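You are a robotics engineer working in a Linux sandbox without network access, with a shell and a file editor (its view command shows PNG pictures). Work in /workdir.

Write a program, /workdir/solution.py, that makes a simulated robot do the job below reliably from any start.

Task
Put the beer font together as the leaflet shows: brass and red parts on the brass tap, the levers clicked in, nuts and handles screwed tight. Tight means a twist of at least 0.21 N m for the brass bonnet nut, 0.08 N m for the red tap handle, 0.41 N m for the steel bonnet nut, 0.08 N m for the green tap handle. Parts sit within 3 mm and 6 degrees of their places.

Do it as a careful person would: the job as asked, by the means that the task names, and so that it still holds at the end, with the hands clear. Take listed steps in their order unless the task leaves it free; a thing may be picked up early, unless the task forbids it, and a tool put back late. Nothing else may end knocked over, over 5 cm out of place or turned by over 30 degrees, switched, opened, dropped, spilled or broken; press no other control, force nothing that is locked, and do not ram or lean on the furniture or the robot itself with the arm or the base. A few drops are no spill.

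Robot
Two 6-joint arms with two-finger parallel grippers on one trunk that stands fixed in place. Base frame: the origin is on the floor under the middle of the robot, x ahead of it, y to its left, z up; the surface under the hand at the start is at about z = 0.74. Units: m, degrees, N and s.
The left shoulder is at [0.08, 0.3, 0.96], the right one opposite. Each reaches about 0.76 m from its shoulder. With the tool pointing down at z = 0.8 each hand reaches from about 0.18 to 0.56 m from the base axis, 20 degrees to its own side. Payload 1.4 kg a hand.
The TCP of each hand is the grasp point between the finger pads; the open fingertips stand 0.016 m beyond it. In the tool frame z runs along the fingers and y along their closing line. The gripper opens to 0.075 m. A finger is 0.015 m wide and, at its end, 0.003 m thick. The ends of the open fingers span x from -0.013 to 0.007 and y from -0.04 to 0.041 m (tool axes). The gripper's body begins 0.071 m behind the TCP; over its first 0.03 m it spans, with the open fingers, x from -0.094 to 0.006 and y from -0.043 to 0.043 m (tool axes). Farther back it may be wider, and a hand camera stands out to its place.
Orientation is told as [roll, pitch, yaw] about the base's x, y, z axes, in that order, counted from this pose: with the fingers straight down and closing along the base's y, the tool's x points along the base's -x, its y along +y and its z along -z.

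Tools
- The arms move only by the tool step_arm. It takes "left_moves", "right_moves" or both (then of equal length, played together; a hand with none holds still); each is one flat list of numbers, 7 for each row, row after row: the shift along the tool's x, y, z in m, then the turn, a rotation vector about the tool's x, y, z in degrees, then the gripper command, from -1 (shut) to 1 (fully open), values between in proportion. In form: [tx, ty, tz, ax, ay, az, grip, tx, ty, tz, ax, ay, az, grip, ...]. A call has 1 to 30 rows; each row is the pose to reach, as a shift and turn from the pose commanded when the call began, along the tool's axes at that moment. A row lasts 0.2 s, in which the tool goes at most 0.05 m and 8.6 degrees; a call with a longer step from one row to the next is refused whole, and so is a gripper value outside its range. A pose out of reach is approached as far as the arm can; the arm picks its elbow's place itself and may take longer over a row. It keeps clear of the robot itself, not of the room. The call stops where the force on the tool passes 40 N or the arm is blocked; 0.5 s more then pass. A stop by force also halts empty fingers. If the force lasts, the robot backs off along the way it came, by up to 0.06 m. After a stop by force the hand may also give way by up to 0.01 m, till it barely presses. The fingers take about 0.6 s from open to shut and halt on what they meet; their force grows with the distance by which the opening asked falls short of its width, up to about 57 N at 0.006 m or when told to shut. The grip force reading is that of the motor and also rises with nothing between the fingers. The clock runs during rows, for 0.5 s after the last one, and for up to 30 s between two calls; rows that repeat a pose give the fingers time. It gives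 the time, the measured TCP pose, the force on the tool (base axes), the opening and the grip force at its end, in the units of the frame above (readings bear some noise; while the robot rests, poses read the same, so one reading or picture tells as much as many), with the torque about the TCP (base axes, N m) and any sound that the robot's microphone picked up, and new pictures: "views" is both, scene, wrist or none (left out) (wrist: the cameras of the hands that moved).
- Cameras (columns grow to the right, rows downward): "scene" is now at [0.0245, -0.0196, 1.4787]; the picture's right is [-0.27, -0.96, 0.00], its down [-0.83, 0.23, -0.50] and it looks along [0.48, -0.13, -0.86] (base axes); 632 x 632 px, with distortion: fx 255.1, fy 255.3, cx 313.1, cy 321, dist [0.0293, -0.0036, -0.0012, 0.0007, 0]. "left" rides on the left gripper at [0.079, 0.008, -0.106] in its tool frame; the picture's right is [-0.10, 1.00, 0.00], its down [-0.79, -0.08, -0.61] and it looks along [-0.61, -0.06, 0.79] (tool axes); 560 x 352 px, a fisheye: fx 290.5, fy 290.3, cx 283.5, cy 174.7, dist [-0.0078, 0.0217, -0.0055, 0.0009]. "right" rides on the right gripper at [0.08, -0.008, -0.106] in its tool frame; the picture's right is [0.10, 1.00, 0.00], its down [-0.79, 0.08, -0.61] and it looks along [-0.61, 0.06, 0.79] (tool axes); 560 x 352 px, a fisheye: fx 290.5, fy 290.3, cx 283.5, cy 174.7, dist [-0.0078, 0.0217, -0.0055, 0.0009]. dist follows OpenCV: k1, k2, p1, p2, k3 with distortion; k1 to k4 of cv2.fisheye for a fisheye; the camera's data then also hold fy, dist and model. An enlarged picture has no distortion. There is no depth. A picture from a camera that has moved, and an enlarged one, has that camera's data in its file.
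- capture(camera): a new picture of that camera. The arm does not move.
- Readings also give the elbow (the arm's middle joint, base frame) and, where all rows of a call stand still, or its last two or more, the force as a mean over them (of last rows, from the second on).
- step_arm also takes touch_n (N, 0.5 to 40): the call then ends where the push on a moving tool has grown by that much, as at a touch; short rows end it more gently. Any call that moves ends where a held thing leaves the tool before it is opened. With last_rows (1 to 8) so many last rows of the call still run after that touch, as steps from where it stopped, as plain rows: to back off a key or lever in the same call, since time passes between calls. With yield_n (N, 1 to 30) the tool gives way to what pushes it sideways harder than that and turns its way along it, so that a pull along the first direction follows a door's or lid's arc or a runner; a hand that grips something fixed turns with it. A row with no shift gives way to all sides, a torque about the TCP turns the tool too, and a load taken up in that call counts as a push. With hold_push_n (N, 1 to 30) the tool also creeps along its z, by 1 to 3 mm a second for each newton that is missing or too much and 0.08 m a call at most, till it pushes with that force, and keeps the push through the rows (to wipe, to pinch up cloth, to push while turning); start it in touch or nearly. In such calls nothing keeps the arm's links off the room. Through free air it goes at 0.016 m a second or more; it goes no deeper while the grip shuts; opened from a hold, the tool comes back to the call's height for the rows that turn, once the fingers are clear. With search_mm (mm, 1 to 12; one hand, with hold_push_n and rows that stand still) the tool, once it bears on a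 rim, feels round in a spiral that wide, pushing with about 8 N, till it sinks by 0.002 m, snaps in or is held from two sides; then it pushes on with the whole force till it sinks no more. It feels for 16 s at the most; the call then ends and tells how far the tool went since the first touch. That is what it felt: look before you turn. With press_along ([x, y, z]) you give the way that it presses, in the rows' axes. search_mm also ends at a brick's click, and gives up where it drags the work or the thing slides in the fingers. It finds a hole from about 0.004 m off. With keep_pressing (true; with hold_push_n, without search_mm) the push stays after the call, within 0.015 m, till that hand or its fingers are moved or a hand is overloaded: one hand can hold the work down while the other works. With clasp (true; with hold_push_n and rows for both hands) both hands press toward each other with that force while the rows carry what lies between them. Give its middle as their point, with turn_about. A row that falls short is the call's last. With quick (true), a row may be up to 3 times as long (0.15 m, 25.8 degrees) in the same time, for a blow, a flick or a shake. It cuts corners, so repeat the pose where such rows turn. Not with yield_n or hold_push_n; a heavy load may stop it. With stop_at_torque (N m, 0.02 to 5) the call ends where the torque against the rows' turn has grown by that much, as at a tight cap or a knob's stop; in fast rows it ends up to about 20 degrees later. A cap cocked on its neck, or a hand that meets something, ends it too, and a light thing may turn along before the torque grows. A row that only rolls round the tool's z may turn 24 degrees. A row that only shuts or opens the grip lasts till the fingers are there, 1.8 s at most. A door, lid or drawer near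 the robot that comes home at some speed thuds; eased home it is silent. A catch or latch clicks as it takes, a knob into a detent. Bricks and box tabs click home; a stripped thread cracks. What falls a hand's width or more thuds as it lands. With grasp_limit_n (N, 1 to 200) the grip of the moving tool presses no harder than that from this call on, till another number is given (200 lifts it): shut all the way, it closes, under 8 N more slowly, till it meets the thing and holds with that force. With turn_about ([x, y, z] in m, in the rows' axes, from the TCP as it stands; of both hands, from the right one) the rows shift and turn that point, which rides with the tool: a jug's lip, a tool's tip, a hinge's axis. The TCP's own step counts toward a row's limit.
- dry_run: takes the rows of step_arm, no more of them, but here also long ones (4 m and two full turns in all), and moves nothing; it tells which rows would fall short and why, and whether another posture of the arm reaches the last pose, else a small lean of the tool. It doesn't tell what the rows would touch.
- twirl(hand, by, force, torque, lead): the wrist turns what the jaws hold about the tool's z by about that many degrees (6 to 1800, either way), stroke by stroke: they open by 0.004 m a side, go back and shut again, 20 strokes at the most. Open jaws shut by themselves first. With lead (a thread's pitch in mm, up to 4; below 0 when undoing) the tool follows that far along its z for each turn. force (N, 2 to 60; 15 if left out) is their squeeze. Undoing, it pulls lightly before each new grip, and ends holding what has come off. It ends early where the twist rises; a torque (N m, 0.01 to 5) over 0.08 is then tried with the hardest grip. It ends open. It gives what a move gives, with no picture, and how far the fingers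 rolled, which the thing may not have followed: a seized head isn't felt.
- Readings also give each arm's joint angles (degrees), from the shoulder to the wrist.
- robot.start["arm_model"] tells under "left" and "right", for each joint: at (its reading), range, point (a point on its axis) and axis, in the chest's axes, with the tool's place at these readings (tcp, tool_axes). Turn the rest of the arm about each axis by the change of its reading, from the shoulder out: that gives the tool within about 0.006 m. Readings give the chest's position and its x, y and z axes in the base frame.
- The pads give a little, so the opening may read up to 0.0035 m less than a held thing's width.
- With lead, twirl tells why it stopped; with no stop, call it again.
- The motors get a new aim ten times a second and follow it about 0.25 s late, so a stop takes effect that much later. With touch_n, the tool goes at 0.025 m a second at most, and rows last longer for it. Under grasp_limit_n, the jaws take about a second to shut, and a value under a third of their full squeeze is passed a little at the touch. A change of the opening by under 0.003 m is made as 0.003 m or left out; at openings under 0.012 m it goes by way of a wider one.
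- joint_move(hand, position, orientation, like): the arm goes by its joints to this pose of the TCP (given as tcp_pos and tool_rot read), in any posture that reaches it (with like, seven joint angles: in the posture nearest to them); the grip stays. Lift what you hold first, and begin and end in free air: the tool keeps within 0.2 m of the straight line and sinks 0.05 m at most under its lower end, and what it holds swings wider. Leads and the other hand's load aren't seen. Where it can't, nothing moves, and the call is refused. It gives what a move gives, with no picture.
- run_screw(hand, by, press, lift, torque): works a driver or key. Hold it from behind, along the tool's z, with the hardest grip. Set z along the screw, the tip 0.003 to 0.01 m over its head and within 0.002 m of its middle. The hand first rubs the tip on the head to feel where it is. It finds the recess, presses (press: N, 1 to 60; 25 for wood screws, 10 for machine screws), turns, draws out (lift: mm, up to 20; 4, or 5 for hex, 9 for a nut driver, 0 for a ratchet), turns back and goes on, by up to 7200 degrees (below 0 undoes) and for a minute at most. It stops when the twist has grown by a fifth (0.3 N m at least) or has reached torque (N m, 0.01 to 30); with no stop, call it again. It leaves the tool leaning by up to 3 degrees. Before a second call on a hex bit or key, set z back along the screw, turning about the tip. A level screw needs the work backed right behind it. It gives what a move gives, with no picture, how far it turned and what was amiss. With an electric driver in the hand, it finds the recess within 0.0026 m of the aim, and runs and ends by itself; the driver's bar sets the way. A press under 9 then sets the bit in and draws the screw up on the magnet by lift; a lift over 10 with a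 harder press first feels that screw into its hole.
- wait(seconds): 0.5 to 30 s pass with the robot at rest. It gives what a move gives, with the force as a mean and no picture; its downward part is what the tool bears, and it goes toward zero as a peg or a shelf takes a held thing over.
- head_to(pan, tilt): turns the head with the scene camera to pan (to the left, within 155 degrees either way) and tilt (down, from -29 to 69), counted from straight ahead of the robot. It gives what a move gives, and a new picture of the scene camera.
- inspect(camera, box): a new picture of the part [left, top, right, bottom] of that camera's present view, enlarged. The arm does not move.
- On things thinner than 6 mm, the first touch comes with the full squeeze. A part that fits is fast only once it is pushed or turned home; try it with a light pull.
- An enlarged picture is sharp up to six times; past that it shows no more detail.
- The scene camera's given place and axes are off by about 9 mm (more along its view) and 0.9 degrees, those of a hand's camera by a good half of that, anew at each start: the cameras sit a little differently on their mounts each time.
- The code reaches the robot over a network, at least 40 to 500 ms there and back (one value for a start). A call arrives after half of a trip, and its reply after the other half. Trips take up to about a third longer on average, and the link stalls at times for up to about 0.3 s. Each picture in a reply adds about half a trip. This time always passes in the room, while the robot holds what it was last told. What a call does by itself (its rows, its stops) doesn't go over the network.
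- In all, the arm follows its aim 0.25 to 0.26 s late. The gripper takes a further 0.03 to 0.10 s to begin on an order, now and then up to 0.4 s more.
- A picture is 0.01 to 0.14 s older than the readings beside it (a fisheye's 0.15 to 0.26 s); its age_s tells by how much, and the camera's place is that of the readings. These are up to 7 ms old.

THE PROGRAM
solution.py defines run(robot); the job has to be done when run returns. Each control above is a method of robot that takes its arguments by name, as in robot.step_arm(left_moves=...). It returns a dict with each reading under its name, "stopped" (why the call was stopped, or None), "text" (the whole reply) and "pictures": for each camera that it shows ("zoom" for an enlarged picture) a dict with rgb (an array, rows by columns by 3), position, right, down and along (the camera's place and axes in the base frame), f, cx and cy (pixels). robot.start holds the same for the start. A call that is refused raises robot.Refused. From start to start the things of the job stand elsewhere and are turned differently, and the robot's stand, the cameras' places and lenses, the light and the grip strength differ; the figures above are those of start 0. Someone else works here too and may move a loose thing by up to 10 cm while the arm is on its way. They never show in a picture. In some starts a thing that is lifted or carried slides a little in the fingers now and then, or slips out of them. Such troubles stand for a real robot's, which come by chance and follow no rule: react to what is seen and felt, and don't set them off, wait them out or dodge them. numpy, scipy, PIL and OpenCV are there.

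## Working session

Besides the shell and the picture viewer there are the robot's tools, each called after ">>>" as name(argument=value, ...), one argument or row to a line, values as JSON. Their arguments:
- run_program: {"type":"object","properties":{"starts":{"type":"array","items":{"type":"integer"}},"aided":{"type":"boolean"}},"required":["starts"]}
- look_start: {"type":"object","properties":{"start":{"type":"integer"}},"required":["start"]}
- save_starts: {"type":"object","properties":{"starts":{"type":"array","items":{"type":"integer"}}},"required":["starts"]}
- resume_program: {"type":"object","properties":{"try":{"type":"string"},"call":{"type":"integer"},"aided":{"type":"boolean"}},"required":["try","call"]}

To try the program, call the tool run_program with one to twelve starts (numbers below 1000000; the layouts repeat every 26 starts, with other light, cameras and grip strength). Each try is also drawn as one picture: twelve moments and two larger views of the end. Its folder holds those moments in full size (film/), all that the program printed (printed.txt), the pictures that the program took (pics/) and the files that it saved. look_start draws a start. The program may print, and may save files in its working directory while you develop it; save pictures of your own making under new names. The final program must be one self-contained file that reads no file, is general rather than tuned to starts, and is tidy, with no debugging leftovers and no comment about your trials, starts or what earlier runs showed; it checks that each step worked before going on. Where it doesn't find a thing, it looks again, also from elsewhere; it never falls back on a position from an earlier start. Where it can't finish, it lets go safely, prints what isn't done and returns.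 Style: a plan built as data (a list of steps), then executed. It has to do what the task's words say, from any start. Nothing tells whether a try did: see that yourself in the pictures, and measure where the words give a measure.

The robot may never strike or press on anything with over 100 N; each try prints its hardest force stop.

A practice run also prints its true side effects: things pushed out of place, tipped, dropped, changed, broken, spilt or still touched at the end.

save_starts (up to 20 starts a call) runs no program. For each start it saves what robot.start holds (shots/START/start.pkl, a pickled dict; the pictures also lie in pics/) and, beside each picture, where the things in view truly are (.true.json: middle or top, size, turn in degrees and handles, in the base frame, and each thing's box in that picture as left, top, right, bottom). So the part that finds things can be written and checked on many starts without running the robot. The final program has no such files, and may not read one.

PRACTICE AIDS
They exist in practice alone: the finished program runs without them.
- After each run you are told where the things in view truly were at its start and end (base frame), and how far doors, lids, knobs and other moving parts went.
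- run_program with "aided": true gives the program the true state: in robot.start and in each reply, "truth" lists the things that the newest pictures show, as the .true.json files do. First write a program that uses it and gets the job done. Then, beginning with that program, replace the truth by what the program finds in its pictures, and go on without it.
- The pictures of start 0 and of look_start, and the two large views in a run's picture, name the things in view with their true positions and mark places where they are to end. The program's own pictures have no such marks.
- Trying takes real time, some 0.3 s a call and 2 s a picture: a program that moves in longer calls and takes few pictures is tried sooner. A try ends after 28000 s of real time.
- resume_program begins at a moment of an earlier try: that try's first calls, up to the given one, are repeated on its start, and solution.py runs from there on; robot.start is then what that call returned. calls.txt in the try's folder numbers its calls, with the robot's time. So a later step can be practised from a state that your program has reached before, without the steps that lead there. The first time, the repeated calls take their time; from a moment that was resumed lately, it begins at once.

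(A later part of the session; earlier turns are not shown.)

```bash
cd /workdir && cat src/d_vision.py src/e_models.py
```

```text
# ---------------------------------------------------------------------------------------------- shapes and their edges

class Lathe:
    """A turned body about the z axis of a frame, from its cross-section: (radius, height) corners in millimetres."""
    GRID = 0.1 * MM

    def __init__(self, corners, frame=np.eye(4), smooth=()):
        self.corners, self.frame, self.smooth = np.array(corners, float) * MM, frame, smooth
        self.low = self.corners[:, 1].min() - 5 * self.GRID
        cells = np.round((self.corners - [0, self.low]) / self.GRID).astype(np.int32)
        section = cv2.fillPoly(np.zeros(cells.max(0)[::-1] + 6, np.uint8), [cells], 1)
        self.section = cv2.erode(section, np.ones((5, 5), np.uint8)) > 0

    def solid(self, frame):
        (_, low), (radius, high) = self.corners.min(0), self.corners.max(0)
        return Solid(frame @ self.frame @ pose(UP * (low + high) / 2), np.array([radius, radius, (high - low) / 2]), drum=True)

    def contains(self, points):
        local = apply(inverse(self.frame), points)
        column, row = np.hypot(local[:, 0], local[:, 1]) / self.GRID, (local[:, 2] - self.low) / self.GRID
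        return self.section[np.clip(row, 0, len(self.section) - 1).astype(int), np.minimum(column, self.section.shape[1] - 1).astype(int)]

    def edges(self, eye, spacing):
        """Points and tangents along the rims and along the outline that an eye sees."""
        x, y, z = apply(inverse(self.frame), eye)
        points, tangents = [], []
        runs = np.roll(self.corners, -1, 0) - self.corners
        for k, (radius, height) in enumerate(self.corners):
            if radius:
                a = np.linspace(0, 2 * np.pi, int(2 * np.pi * radius / spacing) + 1, endpoint=False)
                if k in self.smooth:
                    before, after = (dz * (x * np.cos(a) + y * np.sin(a) - radius) - dr * (z - height) for dr, dz in runs[[k - 1, k]])
                    a = a[before * after < 0]
                points.append(np.c_[radius * np.cos(a), radius * np.sin(a), height + 0 * a])
                tangents.append(np.c_[-np.sin(a), np.cos(a), 0 * a])
        for (r0, z0), (r1, z1) in zip(self.corners, self.corners[1:]):
            cosine = (r0 + (z - z0) * (r1 - r0) / (z1 - z0)) / max(np.hypot(x, y), 1e-9) if z1 > z0 and r0 else 2
            for a in np.arctan2(y, x) + np.arccos(cosine) * np.array([1, -1]) if abs(cosine) < 1 else ():
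                ends = np.array([[r * np.cos(a), r * np.sin(a), h] for r, h in ((r0, z0), (r1, z1))])
                points.append(dots(*ends, spacing))
                tangents.append(unit(ends[1] - ends[0]) + 0 * points[-1])
        return apply(self.frame, np.concatenate(points)), np.concatenate(tangents) @ self.frame[:3, :3].T


class Brick:
    """A box between two corners in millimetres."""

    def __init__(self, low, high):
        self.low, self.high = np.multiply(low, MM), np.multiply(high, MM)

    def solid(self, frame):
        return block(frame, self.low / MM, self.high / MM)

    def contains(self, points):
        return ((points > self.low + 0.2 * MM) & (points < self.high - 0.2 * MM)).all(-1)

    def edges(self, eye, spacing):
        corners = np.array(list(itertools.product(*zip(self.low, self.high))))
        return strokes([(a, b) for a, b in itertools.combinations(corners, 2) if (a != b).sum() == 1], spacing)


class Wire:
    """A line through some corners in millimetres. It hides nothing."""

    def __init__(self, corners):
        self.corners = np.multiply(corners, MM)

    def contains(self, points):
        return np.zeros(len(points), bool)

    def edges(self, eye, spacing):
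        return strokes(list(zip(self.corners, self.corners[1:])), spacing)


def strokes(pairs, spacing):
    """Points and tangents along straight lines between pairs of ends."""
    points = [dots(a, b, spacing) for a, b in pairs]
    return np.concatenate(points), np.concatenate([unit(b - a) + 0 * p for (a, b), p in zip(pairs, points)])


def dots(start, end, spacing):
    count = int(round(np.linalg.norm(end - start) / spacing))
    return start + (np.arange(count)[:, None] + 0.5) / max(count, 1) * (end - start)


def skin(shape, spacing=5 * MM):
    """Points all round a shape."""
    return np.concatenate([piece.edges(eye, spacing)[0] for piece in shape for eye in ([9, 0, 0], [0, 9, 0])])


def hidden(points, eye, things, reach=0.15):
    """Which points an eye can't see because one of some things, each a shape and its pose, is in between."""
    steps = np.linspace(0, 1, 36) ** 1.7 * reach
    probes = (points[:, None] + unit(eye - points)[:, None] * steps[:, None]).reshape(-1, 3)
    inside = np.zeros(len(probes), bool)
    for shape, frame in things:
        local = apply(inverse(frame), probes)
        for piece in shape:
            inside |= piece.contains(local)
    return inside.reshape(len(points), len(steps)).any(1)


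def visible_edges(shape, frame, eye, spacing, cover=()):
    """The edges of a shape (a list of pieces), in its own frame, that neither itself nor the covering things hide."""
    points, tangents = map(np.concatenate, zip(*(piece.edges(apply(inverse(frame), eye), spacing) for piece in shape)))
    seen = ~hidden(apply(frame, points), eye, [(shape, frame), *cover])
    return points[seen], tangents[seen]


def slopes(light, blur):
    """For each pixel how steeply the light changes, as a vector with twice the angle of that way."""
    light = cv2.GaussianBlur(light, (0, 0), blur)
    gx, gy = cv2.Sobel(light, -1, 1, 0) / 8, cv2.Sobel(light, -1, 0, 1) / 8
    return np.dstack([(gx * gx - gy * gy).mean(-1), (2 * gx * gy).mean(-1)])


def edge_field(view, blur):
    """For each pixel how surely an edge passes close by, as such a vector. The soft edges of shadows count little."""
    if not view.fields:
        light = np.log(view.rgb.astype(np.float32) + 12)
        tensor = slopes(light, 1.1)
        power, wide = np.linalg.norm(tensor, axis=-1) + 1e-9, np.linalg.norm(slopes(light, 4), axis=-1)
        ridge = (power / cv2.dilate(power, np.ones((3, 3), np.uint8))) ** 2 * np.clip(1.3 - 1.6 * wide / power, 0, 1)
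        view.fields[0] = tensor * (ridge / (power + 0.025 ** 2))[..., None]
    level = max(0.7, 2 ** (round(2 * np.log2(blur)) / 2))
    if level not in view.fields:
        spread = cv2.GaussianBlur(view.fields[0], (0, 0), level) * np.hypot(level, 0.7) * 1.4
        view.fields[level] = spread / np.maximum(np.linalg.norm(spread, axis=-1, keepdims=True), 1)
    return view.fields[level]


def agreement(view, points, tangents, frames, blur):
    """For each pose and edge point, from -1 to 1, how well the picture shows that edge; blur is in metres."""
    places = apply(frames, points)
    pixels = view.project(places)
    way = unit(view.project(places + 0.3 * MM * tangents @ np.swapaxes(frames[..., :3, :3], -1, -2)) - pixels)
    scale = view.focal[0] / np.median(np.linalg.norm(places - view.position, axis=-1))
    values = sample(edge_field(view, blur * scale), pixels)
    return view.inside(pixels, 2) * (values[..., 0] * (way[..., 1] ** 2 - way[..., 0] ** 2) - 2 * values[..., 1] * way[..., 0] * way[..., 1])


class Match:
    """Scores poses of a shape against a picture. What is visible is settled once, at a nearby pose, and edges
    that crowd together there share their weight."""

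    def __init__(self, view, shape, frame, spacing, cover=()):
        points, tangents = visible_edges(shape, frame, view.position, spacing, cover)
        places = apply(frame, points)
        seen = view.inside(view.project(places), 4) & ~screened(view.screens, places, view.position)
        rays = unit(places[seen] - view.position) * np.linalg.norm(frame[:3, 3] - view.position)
        self.view, self.points, self.tangents, self.usable = view, points[seen], tangents[seen], seen.sum() >= 8
        self.weights = 1 / np.exp(-(cdist(rays, rays) / spacing) ** 2).sum(1)

    def score(self, frames, blur):
        if not self.usable:
            return np.zeros(len(frames))
        return agreement(self.view, self.points, self.tangents, frames, blur) @ self.weights / self.weights.sum()


def moved(frame, centre, changes):
    """A pose shifted and turned about one of its points by each row of six numbers, in base axes."""
    changes = np.asarray(changes, float)
    return shifted(turned(frame, apply(frame, centre), rotation(changes[..., 3:])), changes[..., :3])


def fit(views, shape, frame, freedom, centre=(0, 0, 0), blurs=(1.5 * MM, 0.6 * MM, 0.2 * MM), spacing=1.5 * MM, cover=(), pull=0.004):
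    """The pose near a guess at which a shape's edges fit the pictures best, and its score.

    Each row of freedom is one way in which the guess may be off, at its usual size. With a set of rows
    for each picture, there is a pose for each picture too.
    """
    random, each = np.random.default_rng(0), np.broadcast_to(freedom, (len(views), *np.shape(freedom)[-2:]))
    best, spread = np.zeros(each.shape[1]), np.eye(each.shape[1])
    for stage, blur in enumerate(blurs):
        matches = [Match(view, shape, moved(frame, centre, best @ rows), spacing, cover) for view, rows in zip(views, each)]
        for turn in range(5):
            tries = random.multivariate_normal(best, spread, 90 if stage or turn else 150 * len(best))
            tries[0] = best
            scores = sum(match.score(moved(frame, centre, tries @ rows), blur) for match, rows in zip(matches, each))
            scores /= max(sum(match.usable for match in matches), 1)
            order = np.argsort(pull * (tries ** 2).sum(1) - scores)
            best, score = tries[order[0]], scores[order[0]]
            offsets = tries[order[:14]] - best
            spread = 0.25 * spread * (turn > 0 or stage > 0) + offsets.T @ offsets / 14 + 1e-6 * np.eye(len(best))
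    return moved(frame, centre, best @ np.array(freedom)), float(score)


def freedom(shift=(0, 0, 0), turn=(0, 0, 0), axes=np.eye(3)):
    """Rows for fit: shifts in millimetres along the given axes and turns in degrees about them."""
    rows = np.diag(np.r_[np.multiply(shift, MM), np.multiply(turn, DEG)]) @ np.kron(np.eye(2), axes.T)
    return rows[abs(rows).sum(1) > 0]


def tint(rgb, colour):
    """How surely each pixel has a colour, from 0 to 1."""
    red, green, blue = np.moveaxis(np.log(rgb.astype(np.float32) + 8), -1, 0)
    warm, yellow = red - green, green - blue
    grey = (0.3 - np.hypot(warm, yellow)) / 0.15
    conditions = {'red': [(warm - 0.9 * yellow - 0.45) / 0.25],
                  'green': [(-warm - 0.1) / 0.2, (yellow - 0.1) / 0.15],
                  'brass': [(yellow - 0.5 * warm - 0.27) / 0.1, (warm + 0.05) / 0.1],
                  'steel': [grey],
                  'white': [grey, (green - 4.3) / 0.3],
                  'black': [grey + 1, (4.6 - green) / 0.3]}
    return np.clip(np.min(conditions[colour], 0), 0, 1)


def outline(view, points):
    """The convex outline of some points in a picture."""
    return cv2.convexHull(np.round(np.clip(view.project(points), -1e4, 1e4)).astype(np.int32))


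def painted(view, points, colour, band=0):
    """The share of a colour within the outline of some points or, with a band of so many pixels, round it."""
    hull = outline(view, points)
    left, top, width, height = cv2.boundingRect(np.clip(np.r_[hull - band, hull + band], 0, view.size - 1).astype(np.int32))
    area = cv2.fillConvexPoly(np.zeros((height, width), np.uint8), hull - [left, top], 1)
    if band:
        area = cv2.dilate(area, np.ones((2 * band + 1,) * 2, np.uint8)) - area
    return float((tint(view.rgb[top:top + height, left:left + width], colour) * area).sum() / max(area.sum(), 1))


def templates(view, shape, frame, spacing, stride):
    """Weights for a shape's edges and colour, weights for edges that run on beyond its ends, and the pixel at which both begin."""
    points, tangents = visible_edges(shape, frame, view.position, spacing)
    low, high = points[:, 2].min(), points[:, 2].max()
    beyond = points + UP * 0.45 * (high - low) * np.sign(points[:, 2:] - (low + high) / 2)
    runs_on = (abs(frame[2, 2]) < 0.7) & (abs(tangents[:, 2]) > 0.7) & ((beyond[:, 2] < low) | (beyond[:, 2] > high))
    layer = np.repeat([0, 1], [len(points), runs_on.sum()])
    points, tangents = np.r_[points, beyond[runs_on]], np.r_[tangents, tangents[runs_on]]
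    pixels = view.project(apply(frame, points)) / stride
    way = unit(view.project(apply(frame, points + MM * tangents)) / stride - pixels)
    corner = np.floor(pixels.min(0)).astype(int) - 4
    columns, rows = np.round(pixels - corner).astype(int).T
    out = np.zeros((2, rows.max() + 5, columns.max() + 5, 3), np.float32)
    out[layer, rows, columns, :2] = np.c_[way[:, 1] ** 2 - way[:, 0] ** 2, -2 * way[:, 0] * way[:, 1]]
    out /= np.linalg.norm(out[0], axis=-1).sum()
    inner = cv2.fillConvexPoly(np.zeros(out.shape[1:3], np.uint8), outline(view, apply(frame, skin(shape[:1]))) // stride - corner, 1)
    rim = cv2.dilate(inner, np.ones((7, 7), np.uint8)) - inner
    out[0, ..., 2] = 0.6 * (inner / inner.sum() - rim / rim.sum())
    return out, corner


def search(bench, shape, stances, colour, blur, count, trust=1.0, cell=0.2):
    """The poses on the whole bench map at which a shape's edges and colour fit best, in any of some stances, and their scores.

    Trust weighs the two layers of the edge field and the colour, pixel by pixel.
    """
    stride = max(1, round(blur / bench.step))
    layers = np.dstack([edge_field(bench, blur / bench.step), cv2.blur(tint(bench.rgb, colour), (stride, stride))])
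    coloured = ndimage.maximum_filter(cv2.blur(layers[::stride, ::stride, 2], (3, 3)), 25) > 0.4
    layers = (layers * trust)[::stride, ::stride].astype(np.float32)
    best, choice = np.zeros(coloured.shape), np.zeros(coloured.shape, int)
    side = int(cell / bench.step / stride)
    for row, column in itertools.product(range(0, len(layers), side), range(0, layers.shape[1], side)):
        middle, window = np.array([column, row]) + side // 2, np.s_[row:row + side, column:column + side]
        for k, stance in enumerate(stances if coloured[window].any() else ()):
            weights, corner = templates(bench, shape, shifted(stance, bench.place(middle * stride) * [1, 1, 0]), 1.5 * blur, stride)
            size = np.add(best[window].shape, weights.shape[1:3]) - 1
            patch = cv2.warpAffine(layers, np.c_[np.eye(2), side // 2 - corner], size[::-1])
            itself, beyond = (cv2.matchTemplate(patch, layer, cv2.TM_CCORR) for layer in weights)
            scores = (itself - np.maximum(beyond, 0)) * coloured[window]
            choice[window][scores > best[window]] = k
            best[window] = np.maximum(best[window], scores)
    peaks = np.argwhere((best == ndimage.maximum_filter(best, 9)) & (best > 0))
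    peaks = tuple(peaks[np.argsort(-best[tuple(peaks.T)])[:count]].T)
    return shifted(stances[choice[peaks]], bench.place(np.array(peaks[::-1]).T * stride) * [1, 1, 0]), best[peaks]


# ---------------------------------------------------------------------------------------------- the things of the job

def at_mm(x=0, y=0, z=0, axis=None):
    return pose(np.array([x, y, z]) * MM) if axis is None else along(np.array([x, y, z]) * MM, axis)


def drum(start, end, radius):
    length = np.linalg.norm(np.subtract(end, start))
    return Lathe([(0, 0), (radius, 0), (radius, length), (0, length)], at_mm(*start, np.subtract(end, start)))


def raised(shape, height):
    """A turned shape, moved along its axis by some millimetres."""
    return [Lathe(piece.corners / MM + [0, height], smooth=piece.smooth) for piece in shape]


def fingertips(gap):
    """The outline of both fingertips as a hand's own camera sees it, in the tool's frame."""
    corners = np.array([(-17.2, 0, 2.2), (-4.7, 0, 16.3), (4.6, 0, 16.1), (6.2, 1.2, 15), (6.6, 2.4, 13.9), (7, 4.55, 0.1), (7, 6.4, -10.4)])
    return [Wire((corners + [0, gap / MM / 2, 0]) * [1, way, 1]) for way in (1, -1)]


SHAPES = {
    'badge': [Lathe([(0, -3), (26, -3), (27.45, -3), (31, -3), (31, 3), (0, 3)], at_mm(z=52, axis=(1, 0, 0))), Brick((-2.9, -11.9, 0), (2.9, 11.9, 23))],
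    'lever': [Lathe([(0, 0), (4.9, 0), (7.5, 3), (7.5, 14), (3.95, 16.6), (3.95, 39.5), (4.4, 40), (4.4, 53), (3.4, 54), (0, 54)], smooth=[3, 4, 5, 6, 7])],
    'ring': [Lathe([(4.8, 0), (11, 0.3), (11, 4.4), (10.4, 5), (5.75, 5), (4.8, 4.2)])],
    'nut': [Lathe([(13, 0), (15.5, 0), (16, 0.5), (16, 17), (15, 18), (5.1, 18), (5.1, 15), (12, 15), (12, 1)], smooth=[1, 7, 8])],
    'collar': [Lathe([(4.9, 0), (10.5, 0), (10.3, 7), (9.9, 8.8), (8.8, 10), (5.4, 10), (4.9, 9.3)], smooth=[2, 3])],
    'handle': [Lathe([(0, 16), (9.35, 16), (9.75, 29), (12.95, 76.5), (12.95, 82), (12.3, 88.5), (10, 93), (6.5, 95), (0, 95)], smooth=range(9)),
               Lathe([(5.8, 0), (9.9, 0.1), (9.9, 16.3), (0, 16.3), (0, 14), (4.75, 14), (4.75, 0.9)], smooth=[5])],
}

# The font's frame lies on the bench, midway below the necks of the two taps.
NECKS = {'brass': at_mm(0, 62, 236), 'steel': at_mm(0, -62, 236)}
SOCKET_FROM_NECK = at_mm(84.5, 0, 16)
NECK = [Lathe([(7.85, -31), (12.8, -31), (12.8, -14.8), (11.8, -14.8), (11.8, -1), (10.85, 0), (8.9, 0), (7.85, -1)], smooth=[0, 1, 3, 4])]
SOCKET = [Brick((-6.9, -15.6, -18), (6.9, 15.6, 0))]
TAP = [Lathe([(0, -25.3), (6.5, -25), (9.6, -23.3), (11.9, -21.3), (12.85, -18.5), (12.85, 30), (9.6, 30), (9.6, 54), (0, 54)], at_mm(z=-31.2, axis=(1, 0, 0)), range(9)),
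       drum((24.8, 0, -31.2), (35, 0, -31.2), 15.75), drum((49.7, 0, -31.2), (56, 0, -31.2), 18.7),
       drum((-17, 0, -33), (-37.7, 0, -46.8), 5.2), drum((-35, 0, -46), (-42, 0, -80), 8)]
SEAM = [Wire([(12.8 * np.cos(a), 12.8 * np.sin(a), 12.8 * abs(np.cos(a)) - 31.1) for a in np.radians(range(0, 361, 15))])]
PLATE = [Brick((-104, -125, 0), (126, 125, 5)), Brick((-96, -112, 5), (13, 112, 23))]
TOWER = [drum((86, 0, 5), (86, 0, 12), 41), drum((86, 0, 5), (86, 0, 205), 28), drum((86, -108, 205), (86, 108, 205), 32)]
FRONT, WALL = -225, 190
LEAFLET = [Brick((0, -210, 0), (3, 210, 306))]
LEAFLET_LEAN = 13.5 * DEG
HOLDERS = {
    'ring': [Brick((-25, -78, 0), (25, 78, 15)), drum((0, 59, 15), (0, 59, 34), 10), drum((0, -50, 15), (0, -50, 25), 4), drum((0, 5, 15), (0, 5, 25), 7)],
    'badge': [Brick((-25, -65, 0), (25, 65, 15)), Brick((-6, -46, 15), (6, -14, 30)), drum((0, 41, 15), (0, 41, 30), 4)],
}
ON_HOLDER = {'ring': at_mm(0, 5, 25), 'badge': at_mm(0, -30, 16)}
```

```bash
cd /workdir && cat src/f_scene.py
```

```text
# ---------------------------------------------------------------------------------------------- the scene

SKINS = {kind: skin(shape) for kind, shape in SHAPES.items()}
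MIDDLES = {kind: UP * points[:, 2].max() / 2 for kind, points in SKINS.items()}


# How far from upright each kind of part may rest, in degrees; the usual way comes first.
TILTS = {'badge': (90,), 'lever': (94, 72, 116), 'ring': (0,), 'nut': (0, 90, 180), 'collar': (0, 90, 180), 'handle': (87, 72, 104)}


def stances(kind, tilts):
    """The poses in which a part rests on the bench or leans on something at these tilts, with its middle over the origin."""
    axes = np.array([about(2, yaw * DEG) @ about(1, tilt * DEG) for tilt in tilts for yaw in range(0, 360, 12 if tilt % 180 else 360)])
    frames = pose(-axes @ MIDDLES[kind], axes)
    return shifted(frames, UP * (TABLE - apply(frames, SKINS[kind])[..., 2:].min(1)))


def standing(yaws, lean=0):
    return pose(UP * TABLE, about(2, np.radians(yaws)) @ about(1, lean))


@dataclass(eq=False)
class Part:
    """One of the twelve parts. Its frame is None while its place isn't known or it is in a hand."""
    kind: str
    tap: str
    frame: np.ndarray = None
    fitted: bool = False
    upset: bool = False  # it may have fallen
    way: object = None   # by which it was taken to the tap, till it has been seen in its place there

    @property
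    def colour(self):
        if self.kind in ('badge', 'handle'):
            return {'brass': 'red', 'steel': 'green'}[self.tap]
        return 'white' if self.kind == 'ring' else self.tap

    @property
    def shape(self):
        return SHAPES[self.kind]

    @property
    def middle(self):
        return apply(self.frame, MIDDLES[self.kind])

    @property
    def screwed(self):
        return self.kind in ('nut', 'handle')

    @property
    def squat(self):
        """Whether it can stand on its foot, on its head and on its side."""
        return self.kind in ('nut', 'collar')

    @property
    def tilts(self):
        return TILTS[self.kind][:1] if self.squat and not self.upset else TILTS[self.kind]

    def __str__(self):
        return f"{self.tap} tap's ring" if self.kind == 'ring' else f'{self.colour} {self.kind}'


def rested(kind, frame, eye, supports):
    """A pose that looks the same from the eye but rests on the bench or on the supports, or None."""
    marks = np.array([0 * UP, 2 * MIDDLES[kind]])
    places = apply(frame, marks)
    rays = unit(eye - places)
    lifts = np.arange(-36, 45) * MM
    if abs(frame[2, 2]) > 0.9 or marks[1, 2] < 30 * MM:
        frames, cost = shifted(frame, lifts[:, None] * rays[0]), 0
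    else:
        low, high = (places[k] + lift.reshape(-1, 1) * rays[k] for k, lift in enumerate(np.meshgrid(lifts[::2], lifts[::2])))
        axis = unit(high - low)
        axes = rotation(np.cross(frame[:3, 2], axis)) @ frame[:3, :3]
        frames = pose((low + high) / 2 - axis * MIDDLES[kind][2], axes)
        cost = 0.3 * abs(np.linalg.norm(high - low, axis=-1) - marks[1, 2])
    free = least_distance(frames, SKINS[kind], supports + [block(pose(UP * TABLE), (0, -900, -50), (900, 900, 0))]) > -1.2 * MM
    if not free.any():
        return None
    return frames[np.argmin(np.where(free, apply(frames, MIDDLES[kind])[:, 2] + cost, np.inf))]


def look_alikes(part, frame):
    """The poses that a part may really be in when, from afar, it seems to be in this one."""
    middle = apply(frame, MIDDLES[part.kind])
    if part.kind == 'lever':
        return [turned(frame, middle, rotation(np.pi * axis)) for axis in (UP, frame[:3, 0])]
    if part.squat and part.upset:
        return list(shifted(stances(part.kind, part.tilts), [*middle[:2], apply(frame, SKINS[part.kind])[:, 2].min() - TABLE]))
    return []


def distinct(found, apart, point=np.zeros(3)):
    """Scored poses, the best first, without those that lie close to a better one."""
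    kept = []
    for item in sorted(found, key=lambda item: -item[1]):
        if all(np.linalg.norm(apply(item[0], point) - apply(other[0], point)) > apart for other in kept):
            kept.append(item)
    return kept


def solids_of(things):
    return [piece.solid(frame) for shape, frame in things for piece in shape]


class Scene:
    """Where the font, the leaflet, the holders and the parts are."""

    def __init__(self):
        self.parts = {(kind, tap): Part(kind, tap) for kind in SHAPES for tap in NECKS}
        self.font = self.leaflet = self.bench = None
        self.holders, self.refuted = [], []

    def mount(self, part):
        """The top of the neck or of the socket that takes a part."""
        neck = self.font @ NECKS[part.tap]
        return neck @ SOCKET_FROM_NECK if part.kind == 'badge' else neck

    def stack(self, part):
        """The shape of that socket, or of that tap with the other parts that are on it by now."""
        if part.kind == 'badge':
            return SOCKET
        others = [other for other in self.parts.values() if other.fitted and other.tap == part.tap and other.kind not in ('badge', part.kind)]
        return TAP[:4] + SEAM + NECK + [piece for other in others for piece in raised(other.shape, (other.frame - self.mount(part))[2, 3] / MM)]

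    def area(self):
        """The stretch of bench round the font on which the parts lie."""
        return block(self.font, (FRONT - 13, -563, -100), (WALL, 563, 100))

    def fixtures(self):
        """The shapes and poses of all that stands tall."""
        found = [(TOWER, self.font), (LEAFLET, self.leaflet)]
        for neck in NECKS.values():
            found += [(TAP + NECK, self.font @ neck), (SOCKET, self.font @ neck @ SOCKET_FROM_NECK)]
        return found

    def supports(self):
        """The shapes and poses of the low things that a part may lie on."""
        return [(PLATE, self.font)] + [(HOLDERS[kind], frame) for kind, frame in self.holders]

    def placed(self, without=()):
        """The shapes and poses of the parts."""
        return [(part.shape, part.frame) for part in self.parts.values() if part.frame is not None and part not in without]

    def things(self, without=()):
        return self.fixtures() + self.supports() + self.placed(without)

    def solids(self, without=()):
        """All that an arm has to keep clear of, with the robot's trunk and what lies beyond the mapped bench."""
        level = pose([*self.font[:2, 3], TABLE], self.font[:3, :3])
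        tops = [((FRONT, -900, -80), (400, 900, 0)), ((-900, 360, -80), (400, 900, 0)), ((-900, -900, -80), (400, -480, 0))]
        tops = [block(level, *corners, kind=Top) for corners in tops] + [Top(solid.frame, solid.half) for solid in solids_of(self.supports()[:1])]
        return solids_of(self.fixtures() + self.supports()[1:] + self.placed(without)) + tops + [
            block(pose(), (-200, -440, 700), (160, 440, 875)), block(self.font, (WALL, -900, 0), (400, 900, 900)),
            block(self.font, (-400, 600, 0), (200, 900, 100)), block(self.font, (-400, -900, 0), (200, -590, 170))]

    def solids_round(self, part):
        """The same without the neck or socket that takes a part, and without what is on it."""
        mount = self.mount(part)[:3, 3]
        return [solid for solid in self.solids([part]) if np.linalg.norm((solid.frame[:3, 3] - mount)[:2]) > 4 * MM or solid.frame[2, 3] < mount[2] - 20 * MM]

    def things_round(self, part):
        """The shapes and poses of all that may hide that neck or socket."""
        mount = self.mount(part)[:3, 3]
        tall = self.fixtures() + [(other.shape, other.frame) for other in self.parts.values() if other.fitted]
        return [(shape, frame) for shape, frame in tall if np.linalg.norm((frame[:3, 3] - mount)[:2]) > 4 * MM]

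    def wood(self, side):
        """For each place on the bench map, the share of bare wood in a square round it."""
        return cv2.blur(looks_like_wood(self.bench.rgb) * self.bench.seen, (int(side / self.bench.step),) * 2, borderType=cv2.BORDER_CONSTANT)

    def free_spots(self, kind, tilts, count):
        """Some poses in which a part could be laid down on bare wood, at any of these tilts."""
        random, size = np.random.default_rng(len(self.refuted)), 2 * MIDDLES[kind][2]
        places = self.bench.points[self.wood(size + 30 * MM) > 0.9]
        places = places[self.area().distance(places) < -(75 if 90 in tilts else 45) * MM]
        if not len(places):
            return []
        frames = np.stack([random.choice(stances(kind, [tilt]), 600) for tilt in tilts], 1).reshape(-1, 4, 4)[:600]
        frames = shifted(frames, random.choice(places, 600) * [1, 1, 0])
        room = least_distance(shifted(frames, UP * 5 * MM), SKINS[kind][::4], self.solids())
        return frames[room > 15 * MM][:count]

    def map_bench(self, head, step=0.8 * MM):
        tiles = [head.look(apply(self.font, [x, y, 0]), 0.16) for x in (-0.11, 0.1) for y in np.linspace(-0.48, 0.48, 5)]
        self.bench = BenchMap(tiles, apply(self.font, [-0.025, 0, 0]), (0.235, 0.58), step, self.area())

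    def find_font(self, head):
        """Find the font by its base plate and then by its necks, and the leaflet behind it."""
        whole = head.look()
        bench = BenchMap([whole], (0.55, 0), (0.3, 0.45), 2 * MM)
        fits = []
        for guess in search(bench, PLATE, standing([-6, -3, 0, 3, 6]), 'black', 4 * MM, 2)[0]:
            close = head.look(apply(guess, [0.01, 0, 0]), 0.19)
            fits.append(fit([close], PLATE, guess, freedom((4, 4, 0), (0, 0, 2)), blurs=(4 * MM, 2 * MM, 1 * MM), spacing=4 * MM, cover=[(TOWER, guess)]))
        plate, score = max(fits, key=lambda item: item[1], default=(None, 0))
        if score < 0.3:
            raise Trouble('the font is not in sight')
        necks = [Lathe(NECK[0].corners / MM, neck, NECK[0].smooth) for neck in NECKS.values()]
        self.font, _ = fit([head.look(apply(plate, [0.04, 0, 0.236]), 0.13)], necks, plate, freedom((5, 5, 2), (0, 0, 0.3)), blurs=(3 * MM, 1.2 * MM, 0.5 * MM))
        places = np.array(list(itertools.product(np.arange(0.03, 0.16, 0.008), np.arange(-0.5, 0.5, 0.008), [0])))
        guesses = shifted(standing([-6, -3, 0, 3, 6], LEAFLET_LEAN)[:, None], plate[:3, 3] * [1, 1, 0] + places).reshape(-1, 4, 4)
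        scores = Match(whole, LEAFLET, guesses[len(guesses) // 2], 20 * MM).score(guesses, 6 * MM)
        self.leaflet, _ = fit([whole], LEAFLET, guesses[scores.argmax()], freedom((5, 5, 0), (0, 2, 2)), blurs=(5 * MM, 2 * MM), spacing=12 * MM)

    def trust(self, bench, colour, known=()):
        """Weights that take from a bench map what the things found so far account for."""
        out = np.ones(bench.rgb.shape, np.float32)
        for shape, frame in self.supports():
            for piece in shape:
                hull = outline(bench, apply(frame, skin([piece])))
                cv2.fillConvexPoly(out, hull, (*[0.6 if piece is PLATE[1] else 1] * 2, colour not in ('steel', 'white')))
            for pixel in bench.project(apply(frame, visible_edges(shape, frame, bench.position, 2 * MM)[0])):
                cv2.circle(out, np.round(pixel).astype(int), 3, (0.25, 0.25, colour not in ('steel', 'white')), -1)
        for shape, frame in self.fixtures() + list(known):
            for piece in shape:
                hull = outline(bench, apply(frame, skin([piece])))
                cv2.polylines(cv2.fillConvexPoly(out, hull, 0), [hull], True, 0, 4)
        return out * bench.seen[..., None]

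    def find_holders(self):
        self.holders = []
        for kind, shape in HOLDERS.items():
            trust = self.trust(self.bench, 'white', self.supports())
            guesses, _ = search(self.bench, shape, standing(range(-60, 61, 6)), 'white', 3 * MM, 4, trust)
            fits = [fit([self.bench], shape, guess, freedom((2, 2, 0), (0, 0, 3)), blurs=(2 * MM, 0.8 * MM), spacing=3 * MM) for guess in guesses]
            self.holders += [(kind, frame) for frame, score in distinct(fits, 0.05)[:2] if score > 0.3]

    def on_holders(self, part):
        """Scored poses of a ring or a badge where it came: on a holder."""
        found = []
        for frame in (frame @ ON_HOLDER[kind] for kind, frame in self.holders if kind == part.kind):
            if part.kind == 'badge':
                frame, score = fit([self.bench], part.shape, frame, freedom((1, 1, 0), (0, 1, 2)), blurs=(1.5 * MM, 0.6 * MM))
                shares = {colour: painted(self.bench, apply(frame, skin(part.shape[:1])), colour) for colour in ('red', 'green')}
                if shares[part.colour] == max(0.08, *shares.values()):
                    found.append((frame, 0.6 + score))
            elif (frame[1, 3] > self.font[1, 3]) == (part.tap == 'brass'):
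                found.append((frame, 1.0))
        return found

    def lying_loose(self, part, bench):
        """Scored poses at which a bench map shows something like the part."""
        shape, middle = part.shape, MIDDLES[part.kind]
        trust = self.trust(bench, part.colour, self.placed([part]) + [(holder[1:], frame) for holder, frame in self.supports()[1:]])
        blur = np.clip(middle[2] / 12, 1 * MM, 2.4 * MM)
        found = []
        for guess, rough in zip(*search(bench, shape, stances(part.kind, part.tilts), part.colour, blur, 5, trust)):
            lying = abs(guess[2, 2]) < 0.5
            level = along(guess[:3, 3], guess[:3, 2] * [1, 1, 0])[:3, :3] if lying else np.eye(3)
            ways = freedom((0, 2, 3), (4, 0 if part.squat else 6, 0), level) if lying else freedom((2, 2, 0))
            frame, score = fit([bench], shape, guess, ways, middle, (blur, 0.6 * MM))
            frame = rested(part.kind, frame, bench.position, solids_of(self.supports()))
            if frame is not None:
                inside, around = (painted(bench, apply(frame, skin(shape[:1])), part.colour, band) for band in (0, 10))
                if inside > (0.1 if part.kind == 'badge' else 0.22):
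                    found.append((frame, (0.6 * rough + 0.4 * score) * (1 - 0.4 * around)))
        return found

    def settle(self, part, frame, eye):
        """Take a part to rest where it looks like this pose from an eye."""
        part.frame = rested(part.kind, frame, eye, solids_of(self.supports()))
        if part.frame is None:
            raise Trouble('it does not seem to rest on anything')

    def refute(self, part):
        """Note that a part could not be taken where it seemed to be."""
        self.refuted.append((part, part.middle))
        part.upset = True

    def choose(self, part, found, least):
        """Take the best of some scored poses at which no hand has yet looked for the part in vain."""
        for frame, score in distinct(found, 0.015, MIDDLES[part.kind]):
            misses = [np.linalg.norm(apply(frame, MIDDLES[part.kind]) - place) < 0.012 for other, place in self.refuted if other is part]
            if score * 0.6 ** sum(misses) > least:
                part.frame = frame
                return True
        return False

    def survey(self, head):
        """Find the holders and all parts that aren't on the font yet."""
        loose = [self.parts[kind, tap] for kind in ('badge', 'ring', 'handle', 'nut', 'collar', 'lever') for tap in NECKS]
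        loose = [part for part in loose if not part.fitted]
        last_seen = [[] if part.frame is None else [(part.frame, 0.33)] for part in loose]
        for part in loose:
            part.frame = None
        self.map_bench(head)
        self.find_holders()
        for part, before in zip(loose, last_seen):
            held = self.on_holders(part)
            if part.upset or not self.choose(part, held, 0.7):
                self.choose(part, self.lying_loose(part, self.bench) + before + [(frame, 0.42 * score) for frame, score in held], 0.3)
        self.bench.fields.clear()
```

```bash
cd /workdir && cat src/g_plan.py
```

```text
# ---------------------------------------------------------------------------------------------- grips and ways

TIP_CORNERS = np.array([[7, 0, 16], [-5, 0, 16]]) * MM
HOVER = 35 * MM
RETREAT = pose([0, 0, -45 * MM])


def straddle(lean, beyond, low, flipped=False):
    """The tool's pose in the frame of a turned part: the fingertips reach beyond its axis and down to low (millimetres)."""
    axes = tool_axes(0, lean * DEG) @ about(2, flipped * np.pi)
    corners = TIP_CORNERS @ axes.T
    return pose([beyond * MM - corners[:, 0].max(), 0, low * MM - corners[:, 2].min()], axes)


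@dataclass(eq=False)
class Grip:
    tool: np.ndarray  # in the part's frame
    width: float
    penalty: float
    for_tap: bool     # the others serve to bring a part to a better place on the bench

    @property
    def opening(self):
        return min(self.width + 11 * MM, FULL_GAP)


def upright_grips(width, *lows):
    return [Grip(straddle(lean, 7, low), width * MM, abs(lean - 35) / 200 + 0.2 * k, lean >= 0)
            for k, low in enumerate(lows) for lean in (-15, 0, 12, 24, 32, 40, 47, 53, 60, 68, 78, 90)]


def righting_grips(kind, width):
    """Grips on a part that stands on its head. With those that lean far, it can be laid on its side."""
    flip = turned(np.eye(4), MIDDLES[kind], about(1, np.pi))
    return [Grip(flip @ straddle(lean, 5, 2), width * MM, 0.3 * (-30 < lean < 45), False) for lean in (-40, -37, -15, 10, 30, 50, 53)]


def side_grips(beyond, stations):
    """Grips across a long part; a station is the fingers' low, the width there, a penalty, and whether it suits the tap."""
    return [Grip(straddle(lean, beyond * depth, low, flipped), width * MM, abs(lean - 90) / 150 + penalty + 0.5 * (1 - depth), for_tap and not flipped)
            for low, width, penalty, for_tap in stations for lean in range(48, 133, 14) for flipped in (False, True) for depth in (1, 0.55)]


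def rim_grips(width, leans, rolls, short):
    """Grips across a badge's disc; short gives, for a lean, how far short of its middle the grasp point stays."""
    grips = []
    for lean, roll in itertools.product(leans, {way * roll for roll in rolls for way in (1, -1)}):
        axes = about(0, roll * DEG) @ tool_axes(0, lean * DEG)
        grips.append(Grip(pose(UP * 52 * MM - axes @ UP * short(lean) * MM, axes), width * MM, abs(roll) / 300 + abs(lean - 50) / 600, True))
    return grips


@dataclass
class Fitting:
    """How a kind of part is held and put on. The heights are those of its foot over the neck or socket."""
    grips: list
    squeeze: float
    ready: float     # clear of the tap
    entry: float     # where it has to be lined up
    release: float
    seat: float
    hole: float = 0  # how far above its foot it has to be lined up


LEVER_STATIONS = [(31, 8, 0, True), (41, 8.5, 0.15, True), (19, 8, 0.1, False), (2, 14.5, 0.1, False)]
HANDLE_STATIONS = [(3, 19.5, 0, True), (24, 21, 0.2, True), (46, 24, 0.3, True), (70, 27, 0.2, False)]
FITTINGS = {
    'badge': Fitting(rim_grips(61, (30, 40, 50, 58, 65, 72, 80), (0, 15, 30, 40, 48), lambda lean: 8), 30, 18 * MM, 0, -17.5 * MM, -17.5 * MM),
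    'lever': Fitting(side_grips(3.5, LEVER_STATIONS), 45, 16 * MM, 0, -18 * MM, -18 * MM),
    'ring': Fitting(upright_grips(21, -5, -1), 25, 52 * MM, 36 * MM, 9 * MM, 0),
    'nut': Fitting(upright_grips(31, 2, 7), 30, 48 * MM, 21 * MM, -4 * MM, -8 * MM, hole=15 * MM),
    'collar': Fitting(upright_grips(20, 1), 25, 50 * MM, 36 * MM, 12 * MM, 10 * MM),
    'handle': Fitting(side_grips(7, HANDLE_STATIONS), 45, 52 * MM, 36 * MM, 27 * MM, 20.5 * MM),
}
# Further grips for parts that don't stand upright.
FALLEN_GRIPS = {
    'badge': rim_grips(61, (57, 63, 70, 80, 90), (0, 20, 35, 48), lambda lean: 13 + (90 - lean) / 13),
    'nut': righting_grips('nut', 31),
    'collar': righting_grips('collar', 20),
}


def upward(tools):
    """The way up that keeps a part between the fingers."""
    closing = tools[..., :3, 1]
    return unit(UP - closing * closing[..., 2:])


def rate(hand, passes, gap, solids):
    """How easily a hand gets through some poses (first axis), for each of many choices: 0 is barely, 1 is well."""
    quality = hand.slack(passes).min(0) / (12 * DEG)
    reached = quality > 0
    if reached.any():
        room = hand.clearance(passes[:, reached].reshape(-1, 4, 4), gap, solids).reshape(len(passes), -1).min(0)
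        quality[reached] = np.minimum(quality[reached], room / (12 * MM))
    return quality


def varied(merits, attempt):
    """Merits that are the more mixed up the more attempts have failed, so that the next one goes about it differently."""
    return merits * np.random.default_rng([attempt, len(merits)]).uniform(1 - 0.2 * min(attempt, 3), 1, len(merits))


def in_sight(eyes, point, solids):
    """From which of some places nothing blocks the view of a point."""
    probes = point + (eyes - point)[:, None] * np.linspace(0.12, 0.9, 14)[:, None]
    return least_distance(pose(probes.reshape(-1, 3)), np.zeros((1, 3)), solids).reshape(probes.shape[:2]).min(1) > 1 * MM


@dataclass
class Option:
    """How well a hand can use a grip on a part whose frame is spun about its axis to suit them."""
    frame: np.ndarray
    quality: float


@dataclass
class Way:
    """A hand takes a part from source to target with one grip."""
    hand: Hand
    grip: Grip
    source: np.ndarray
    target: np.ndarray
    merit: float
    to_tap: bool


def best_of(ways):
    return max(ways, key=lambda way: way.merit, default=Way(None, None, None, None, 0, False))


def best_way(starts, ends, to_tap):
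    """The best way between two places, each given by its options under the keys (hand, grip)."""
    pairs = [(*choice, start, ends[choice]) for choice, start in starts.items() if choice in ends]
    return best_of(Way(hand, grip, a.frame, b.frame, min(a.quality, b.quality, 1) * (1 - grip.penalty + 0.05 * (a.quality + b.quality)), to_tap)
                   for hand, grip, a, b in pairs)


def detour(starts, spots, prospects):
    """The best way to one of some spots, given the merit of going on from each."""
    ways = [best_way(starts, spot, False) for spot in spots]
    for way, prospect in zip(ways, prospects):
        way.merit = min(way.merit, prospect) * (0.5 + 0.2 * min(prospect, 1))
    return best_of(ways)


def leading(options, count):
    """The best few choices of each hand."""
    ranked = sorted(options, key=lambda choice: -min(options[choice].quality, 1) * (1 - choice[1].penalty))
    return [choice for k, choice in enumerate(ranked) if sum(other[0] is choice[0] for other in ranked[:k]) < count]


class Planner:
    """Chooses the hand and the grip for one part."""

    def __init__(self, hands, scene, part, attempt=0):
        self.scene, self.part, self.fitting = scene, part, FITTINGS[part.kind]
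        self.spins = pose(axes=about(2, np.radians([0] if part.kind == 'badge' else range(0, 360, 10))))
        self.solids = scene.solids([part])
        self.righting = FALLEN_GRIPS.get(part.kind, []) if part.frame[2, 2] < 0.7 else []
        choices = list(itertools.product(hands, self.fitting.grips + self.righting))
        self.favours = dict(zip(choices, varied(np.ones(len(choices)), max(attempt - 1, 0))))

    def bench_passes(self, tools):
        return np.array([shifted(tools, share * HOVER * upward(tools)) for share in (0, 0.5, 1)])

    def tap_passes(self, tools):
        released = shifted(tools, UP * self.fitting.release)
        return np.array([released, released @ RETREAT, shifted(tools, UP * self.fitting.ready)])

    def options(self, frame, choices, passes, solids, heights):
        """Those of some pairs of a hand and a grip that can be used on the part in a pose, each with its best spin.

        From the last of its passes, the hand's camera should see the part's axis from the first height to the second.
        """
        frames = (frame if self.part.kind == 'badge' else along(frame[:3, 3], frame[:3, 2])) @ self.spins
        (low, high), found = apply(frame, np.outer(heights, UP)), {}
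        for hand, grip in choices:
            tools, favour = frames @ grip.tool, self.favours[hand, grip]
            usable = np.flatnonzero((abs(tools[:, 2, 1]) < (0.1 if self.part.squat else 0.75)) & (tools[:, 2, 2] < 0.5) & (hand.slack(tools) > 0))
            if len(usable):
                way = passes(tools[usable])
                quality = rate(hand, way, grip.opening, solids)
                quality *= np.where(in_sight(hand.camera(way[-1])[:, :3, 3], high, solids) & hand.has_in_view(way[-1], low), 1, 0.4)
                best = np.argmax(np.minimum(quality, 1.5) * (1 - 0.8 * abs(tools[usable, 2, 1])) + 0.02 * quality)
                if quality[best] > 0:
                    found[hand, grip] = Option(frames[usable[best]], favour * min(quality[best], 2 * favour ** 3))
        return found

    def on_bench(self, frame, choices, solids=None):
        return self.options(frame, choices, self.bench_passes, solids or self.solids, [MIDDLES[self.part.kind][2]] * 2)

    def on_tap(self, choices):
        heights = self.fitting.entry - 20 * MM, self.fitting.ready + MIDDLES[self.part.kind][2]
        return self.options(self.scene.mount(self.part), choices, self.tap_passes, self.scene.solids_round(self.part), heights)

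    def way(self):
        """The way to the tap or, if that is poor, the first leg of one that leads over one or two free spots on the bench."""
        part, scene = self.part, self.scene
        at_tap = self.on_tap([choice for choice in self.favours if choice[1].for_tap])
        here = self.on_bench(part.frame, self.favours)
        if max((option.quality for option in here.values()), default=0) < 0.1:
            here = self.on_bench(part.frame, self.favours, scene.solids([other for other in scene.parts.values() if not other.fitted])) or here
        direct = best_way(here, at_tap, True)
        if direct.merit > 0.45 or not here:
            return direct
        choices = leading(here, 4) + leading(at_tap, 14 if self.righting else 4) + [choice for choice in self.favours if choice[1] in self.righting]
        spots = [self.on_bench(frame, dict.fromkeys(choices)) for frame in scene.free_spots(part.kind, part.tilts if part.squat else part.tilts[:1], 75)]
        prospects = [best_way(spot, at_tap, True).merit for spot in spots]
        prospects = [max(prospect, detour(spot, spots, prospects).merit) for spot, prospect in zip(spots, prospects)]
        return best_of([direct, detour(here, spots, prospects)])


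SIGHT = unit([-0.35, 0, 0.94])


def spotter_pose(spotter, worker, scene, part, frame, attempt):
    """A pose from which the idle hand's camera sees a part and its place on the font across the working hand's view; or None."""
    mount, angles = scene.mount(part)[:3, 3], np.radians(range(0, 360, 30))
    point, marks = mount + UP * FITTINGS[part.kind].entry, apply(frame, SKINS[part.kind][SKINS[part.kind][:, 2] < 25 * MM])
    surroundings = mount + MM * np.array([(20 * np.cos(a), 20 * np.sin(a), z) for a in angles for z in (-12, 0, 20)])
    headings, leans, distances = (a.ravel() for a in np.meshgrid(np.radians(range(-110, 111, 10)), np.radians(range(25, 91, 13)), (0.26, 0.31, 0.37)))
    axes = tool_axes(headings, leans)
    tools = pose(point - np.einsum('nij,nj->ni', axes, spotter.mount[:3, 3] + distances[:, None] * SIGHT), axes)
    tools = np.concatenate([[spotter.tool], tools])
    quality = np.minimum(rate(spotter, tools[None], spotter.gap, scene.solids() + worker.solids()) / 2, 1)
    tools, quality = tools[quality > 0.4], quality[quality > 0.4]
    if not len(tools):
        return None
    cameras, screens, things = spotter.camera(tools), worker.screens(worker.tool), scene.things_round(part)
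    offsets = point - cameras[:, :3, 3]
    facing = np.einsum('nij,j,ni->n', tools[:, :3, :3], SIGHT, unit(offsets)) > np.cos(12 * DEG)
    across = np.linalg.norm(np.cross(unit(offsets), unit(point - worker.camera(worker.tool)[:3, 3])), axis=-1)
    seen = np.array([(1 - screened(screens, marks, eye).mean()) * (1 - hidden(surroundings, eye, things, 0.25).mean()) ** 3 for eye in cameras[:, :3, 3]])
    merit = facing * quality ** 0.5 * across * seen / np.linalg.norm(offsets, axis=-1) ** 0.5
    merit *= np.where(abs(tools - spotter.tool).max((1, 2)) < 1e-9, 0.5 if attempt else 1.25, 1)
    return tools[varied(merit, attempt).argmax()] if merit.max() > 0.25 else None


@dataclass
class Thread:
    """How a part is screwed down; twists are in newton metres."""
    turns: float
    width: float
    low: float       # of the fingertips over the part's foot, in millimetres
    stop: float      # the twist that ends a quick stroke
    squeezes: tuple  # for the quick strokes, and then for each try at tightening
    needed: float
    aim: float


THREADS = {
    ('nut', 'brass'): Thread(3, 31 * MM, 2, 0.17, (25, 50, 70), 0.21, 0.42),
    ('nut', 'steel'): Thread(3, 31 * MM, 2, 0.2, (30, 70), 0.41, 0.7),
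    ('handle', 'brass'): Thread(4, 19.5 * MM, 6, 0.14, (25, 35, 50), 0.08, 0.27),
    ('handle', 'steel'): Thread(4, 19.5 * MM, 6, 0.14, (25, 35, 50), 0.08, 0.27),
}


def stroke_plan(hands, scene, part):
    """The hand, the grip and the headings, from first to last, of the longest easy clockwise stroke round a part."""
    fitting, thread = FITTINGS[part.kind], THREADS[part.kind, part.tap]
    headings, best = np.radians(range(120, -121, -5)), (0,)
    frames, solids = pose(scene.mount(part)[:3, 3], about(2, headings)), scene.solids_round(part)
    for hand, lean in itertools.product(hands, (62, 70, 80, 90)):
        held = straddle(lean, 10, thread.low)
        tools = shifted(frames @ held, UP * fitting.seat)
        quality = rate(hand, np.array([tools, tools @ RETREAT, shifted(tools, UP * 8 * MM)]), thread.width + 16 * MM, solids)
        for first, count in itertools.product(range(len(headings)), range(7, 24)):
            span = quality[first:first + count]
            merit = len(span) * min(span.min(), 0.8) + np.minimum(span, 2).mean()
            if span.min() > 0.3 and merit > best[0]:
                best = merit, hand, held, headings[first:first + count]
    if not best[0]:
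        raise Trouble('no hand can turn it')
    return best[1:]


def overlook_pose(hand, spot, solids, distance, slope):
    """A pose from which a hand's camera looks down on a spot of the bench from about this distance and at about this slope, and its merit."""
    headings, leans, shares = (a.ravel() for a in np.meshgrid(np.radians(range(-120, 121, 15)), np.radians(range(-25, 36, 6)), (0.85, 1, 1.2)))
    axes = tool_axes(headings, leans)
    tools = pose(spot - np.einsum('nij,nj->ni', axes, hand.mount[:3, 3] + distance * shares[:, None] * hand.mount[:3, 2]), axes)
    slopes = np.arcsin(-(axes @ hand.mount[:3, 2])[:, 2])
    merit = np.minimum(rate(hand, tools[None], FULL_GAP, solids), 2) * (1 - abs(slopes - slope) - abs(shares - 1))
    merit *= in_sight(hand.camera(tools)[:, :3, 3], spot, solids)
    return tools[merit.argmax()], merit.max()


def calibration_poses(hand, scene, solids, count):
    """Poses with widely differing joint angles, in each of which the hand's camera looks at bare wood."""
    random, tries = np.random.default_rng(0), 6000
    wood = scene.wood(0.16)
    spots = random.choice(scene.bench.points[wood >= min(0.6, np.percentile(wood, 80))], tries)
    axes = tool_axes(random.uniform(-120, 120, tries) * DEG, random.uniform(-35, 22, tries) * DEG) @ about(0, random.uniform(-28, 28, tries) * DEG)
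    rays = axes @ hand.mount[:3, 2]
    tools = pose(spots - rays * random.uniform(0.24, 0.34, (tries, 1)) - axes @ hand.mount[:3, 3], axes)
    tools = tools[(rays[:, 2] < -0.55) & (hand.slack(tools) > 15 * DEG)][:500]
    tools = tools[hand.clearance(tools, FULL_GAP, solids) > 0.9 * FAR]
    q, chosen = hand.joints(tools) * [2, 2, 2, 1.5, 1.5, 0.6], [0]
    while len(chosen) < min(count, len(tools)):
        chosen.append(cdist(q, q[chosen]).min(1).argmax())
    return tools[chosen[:len(tools)]]
```

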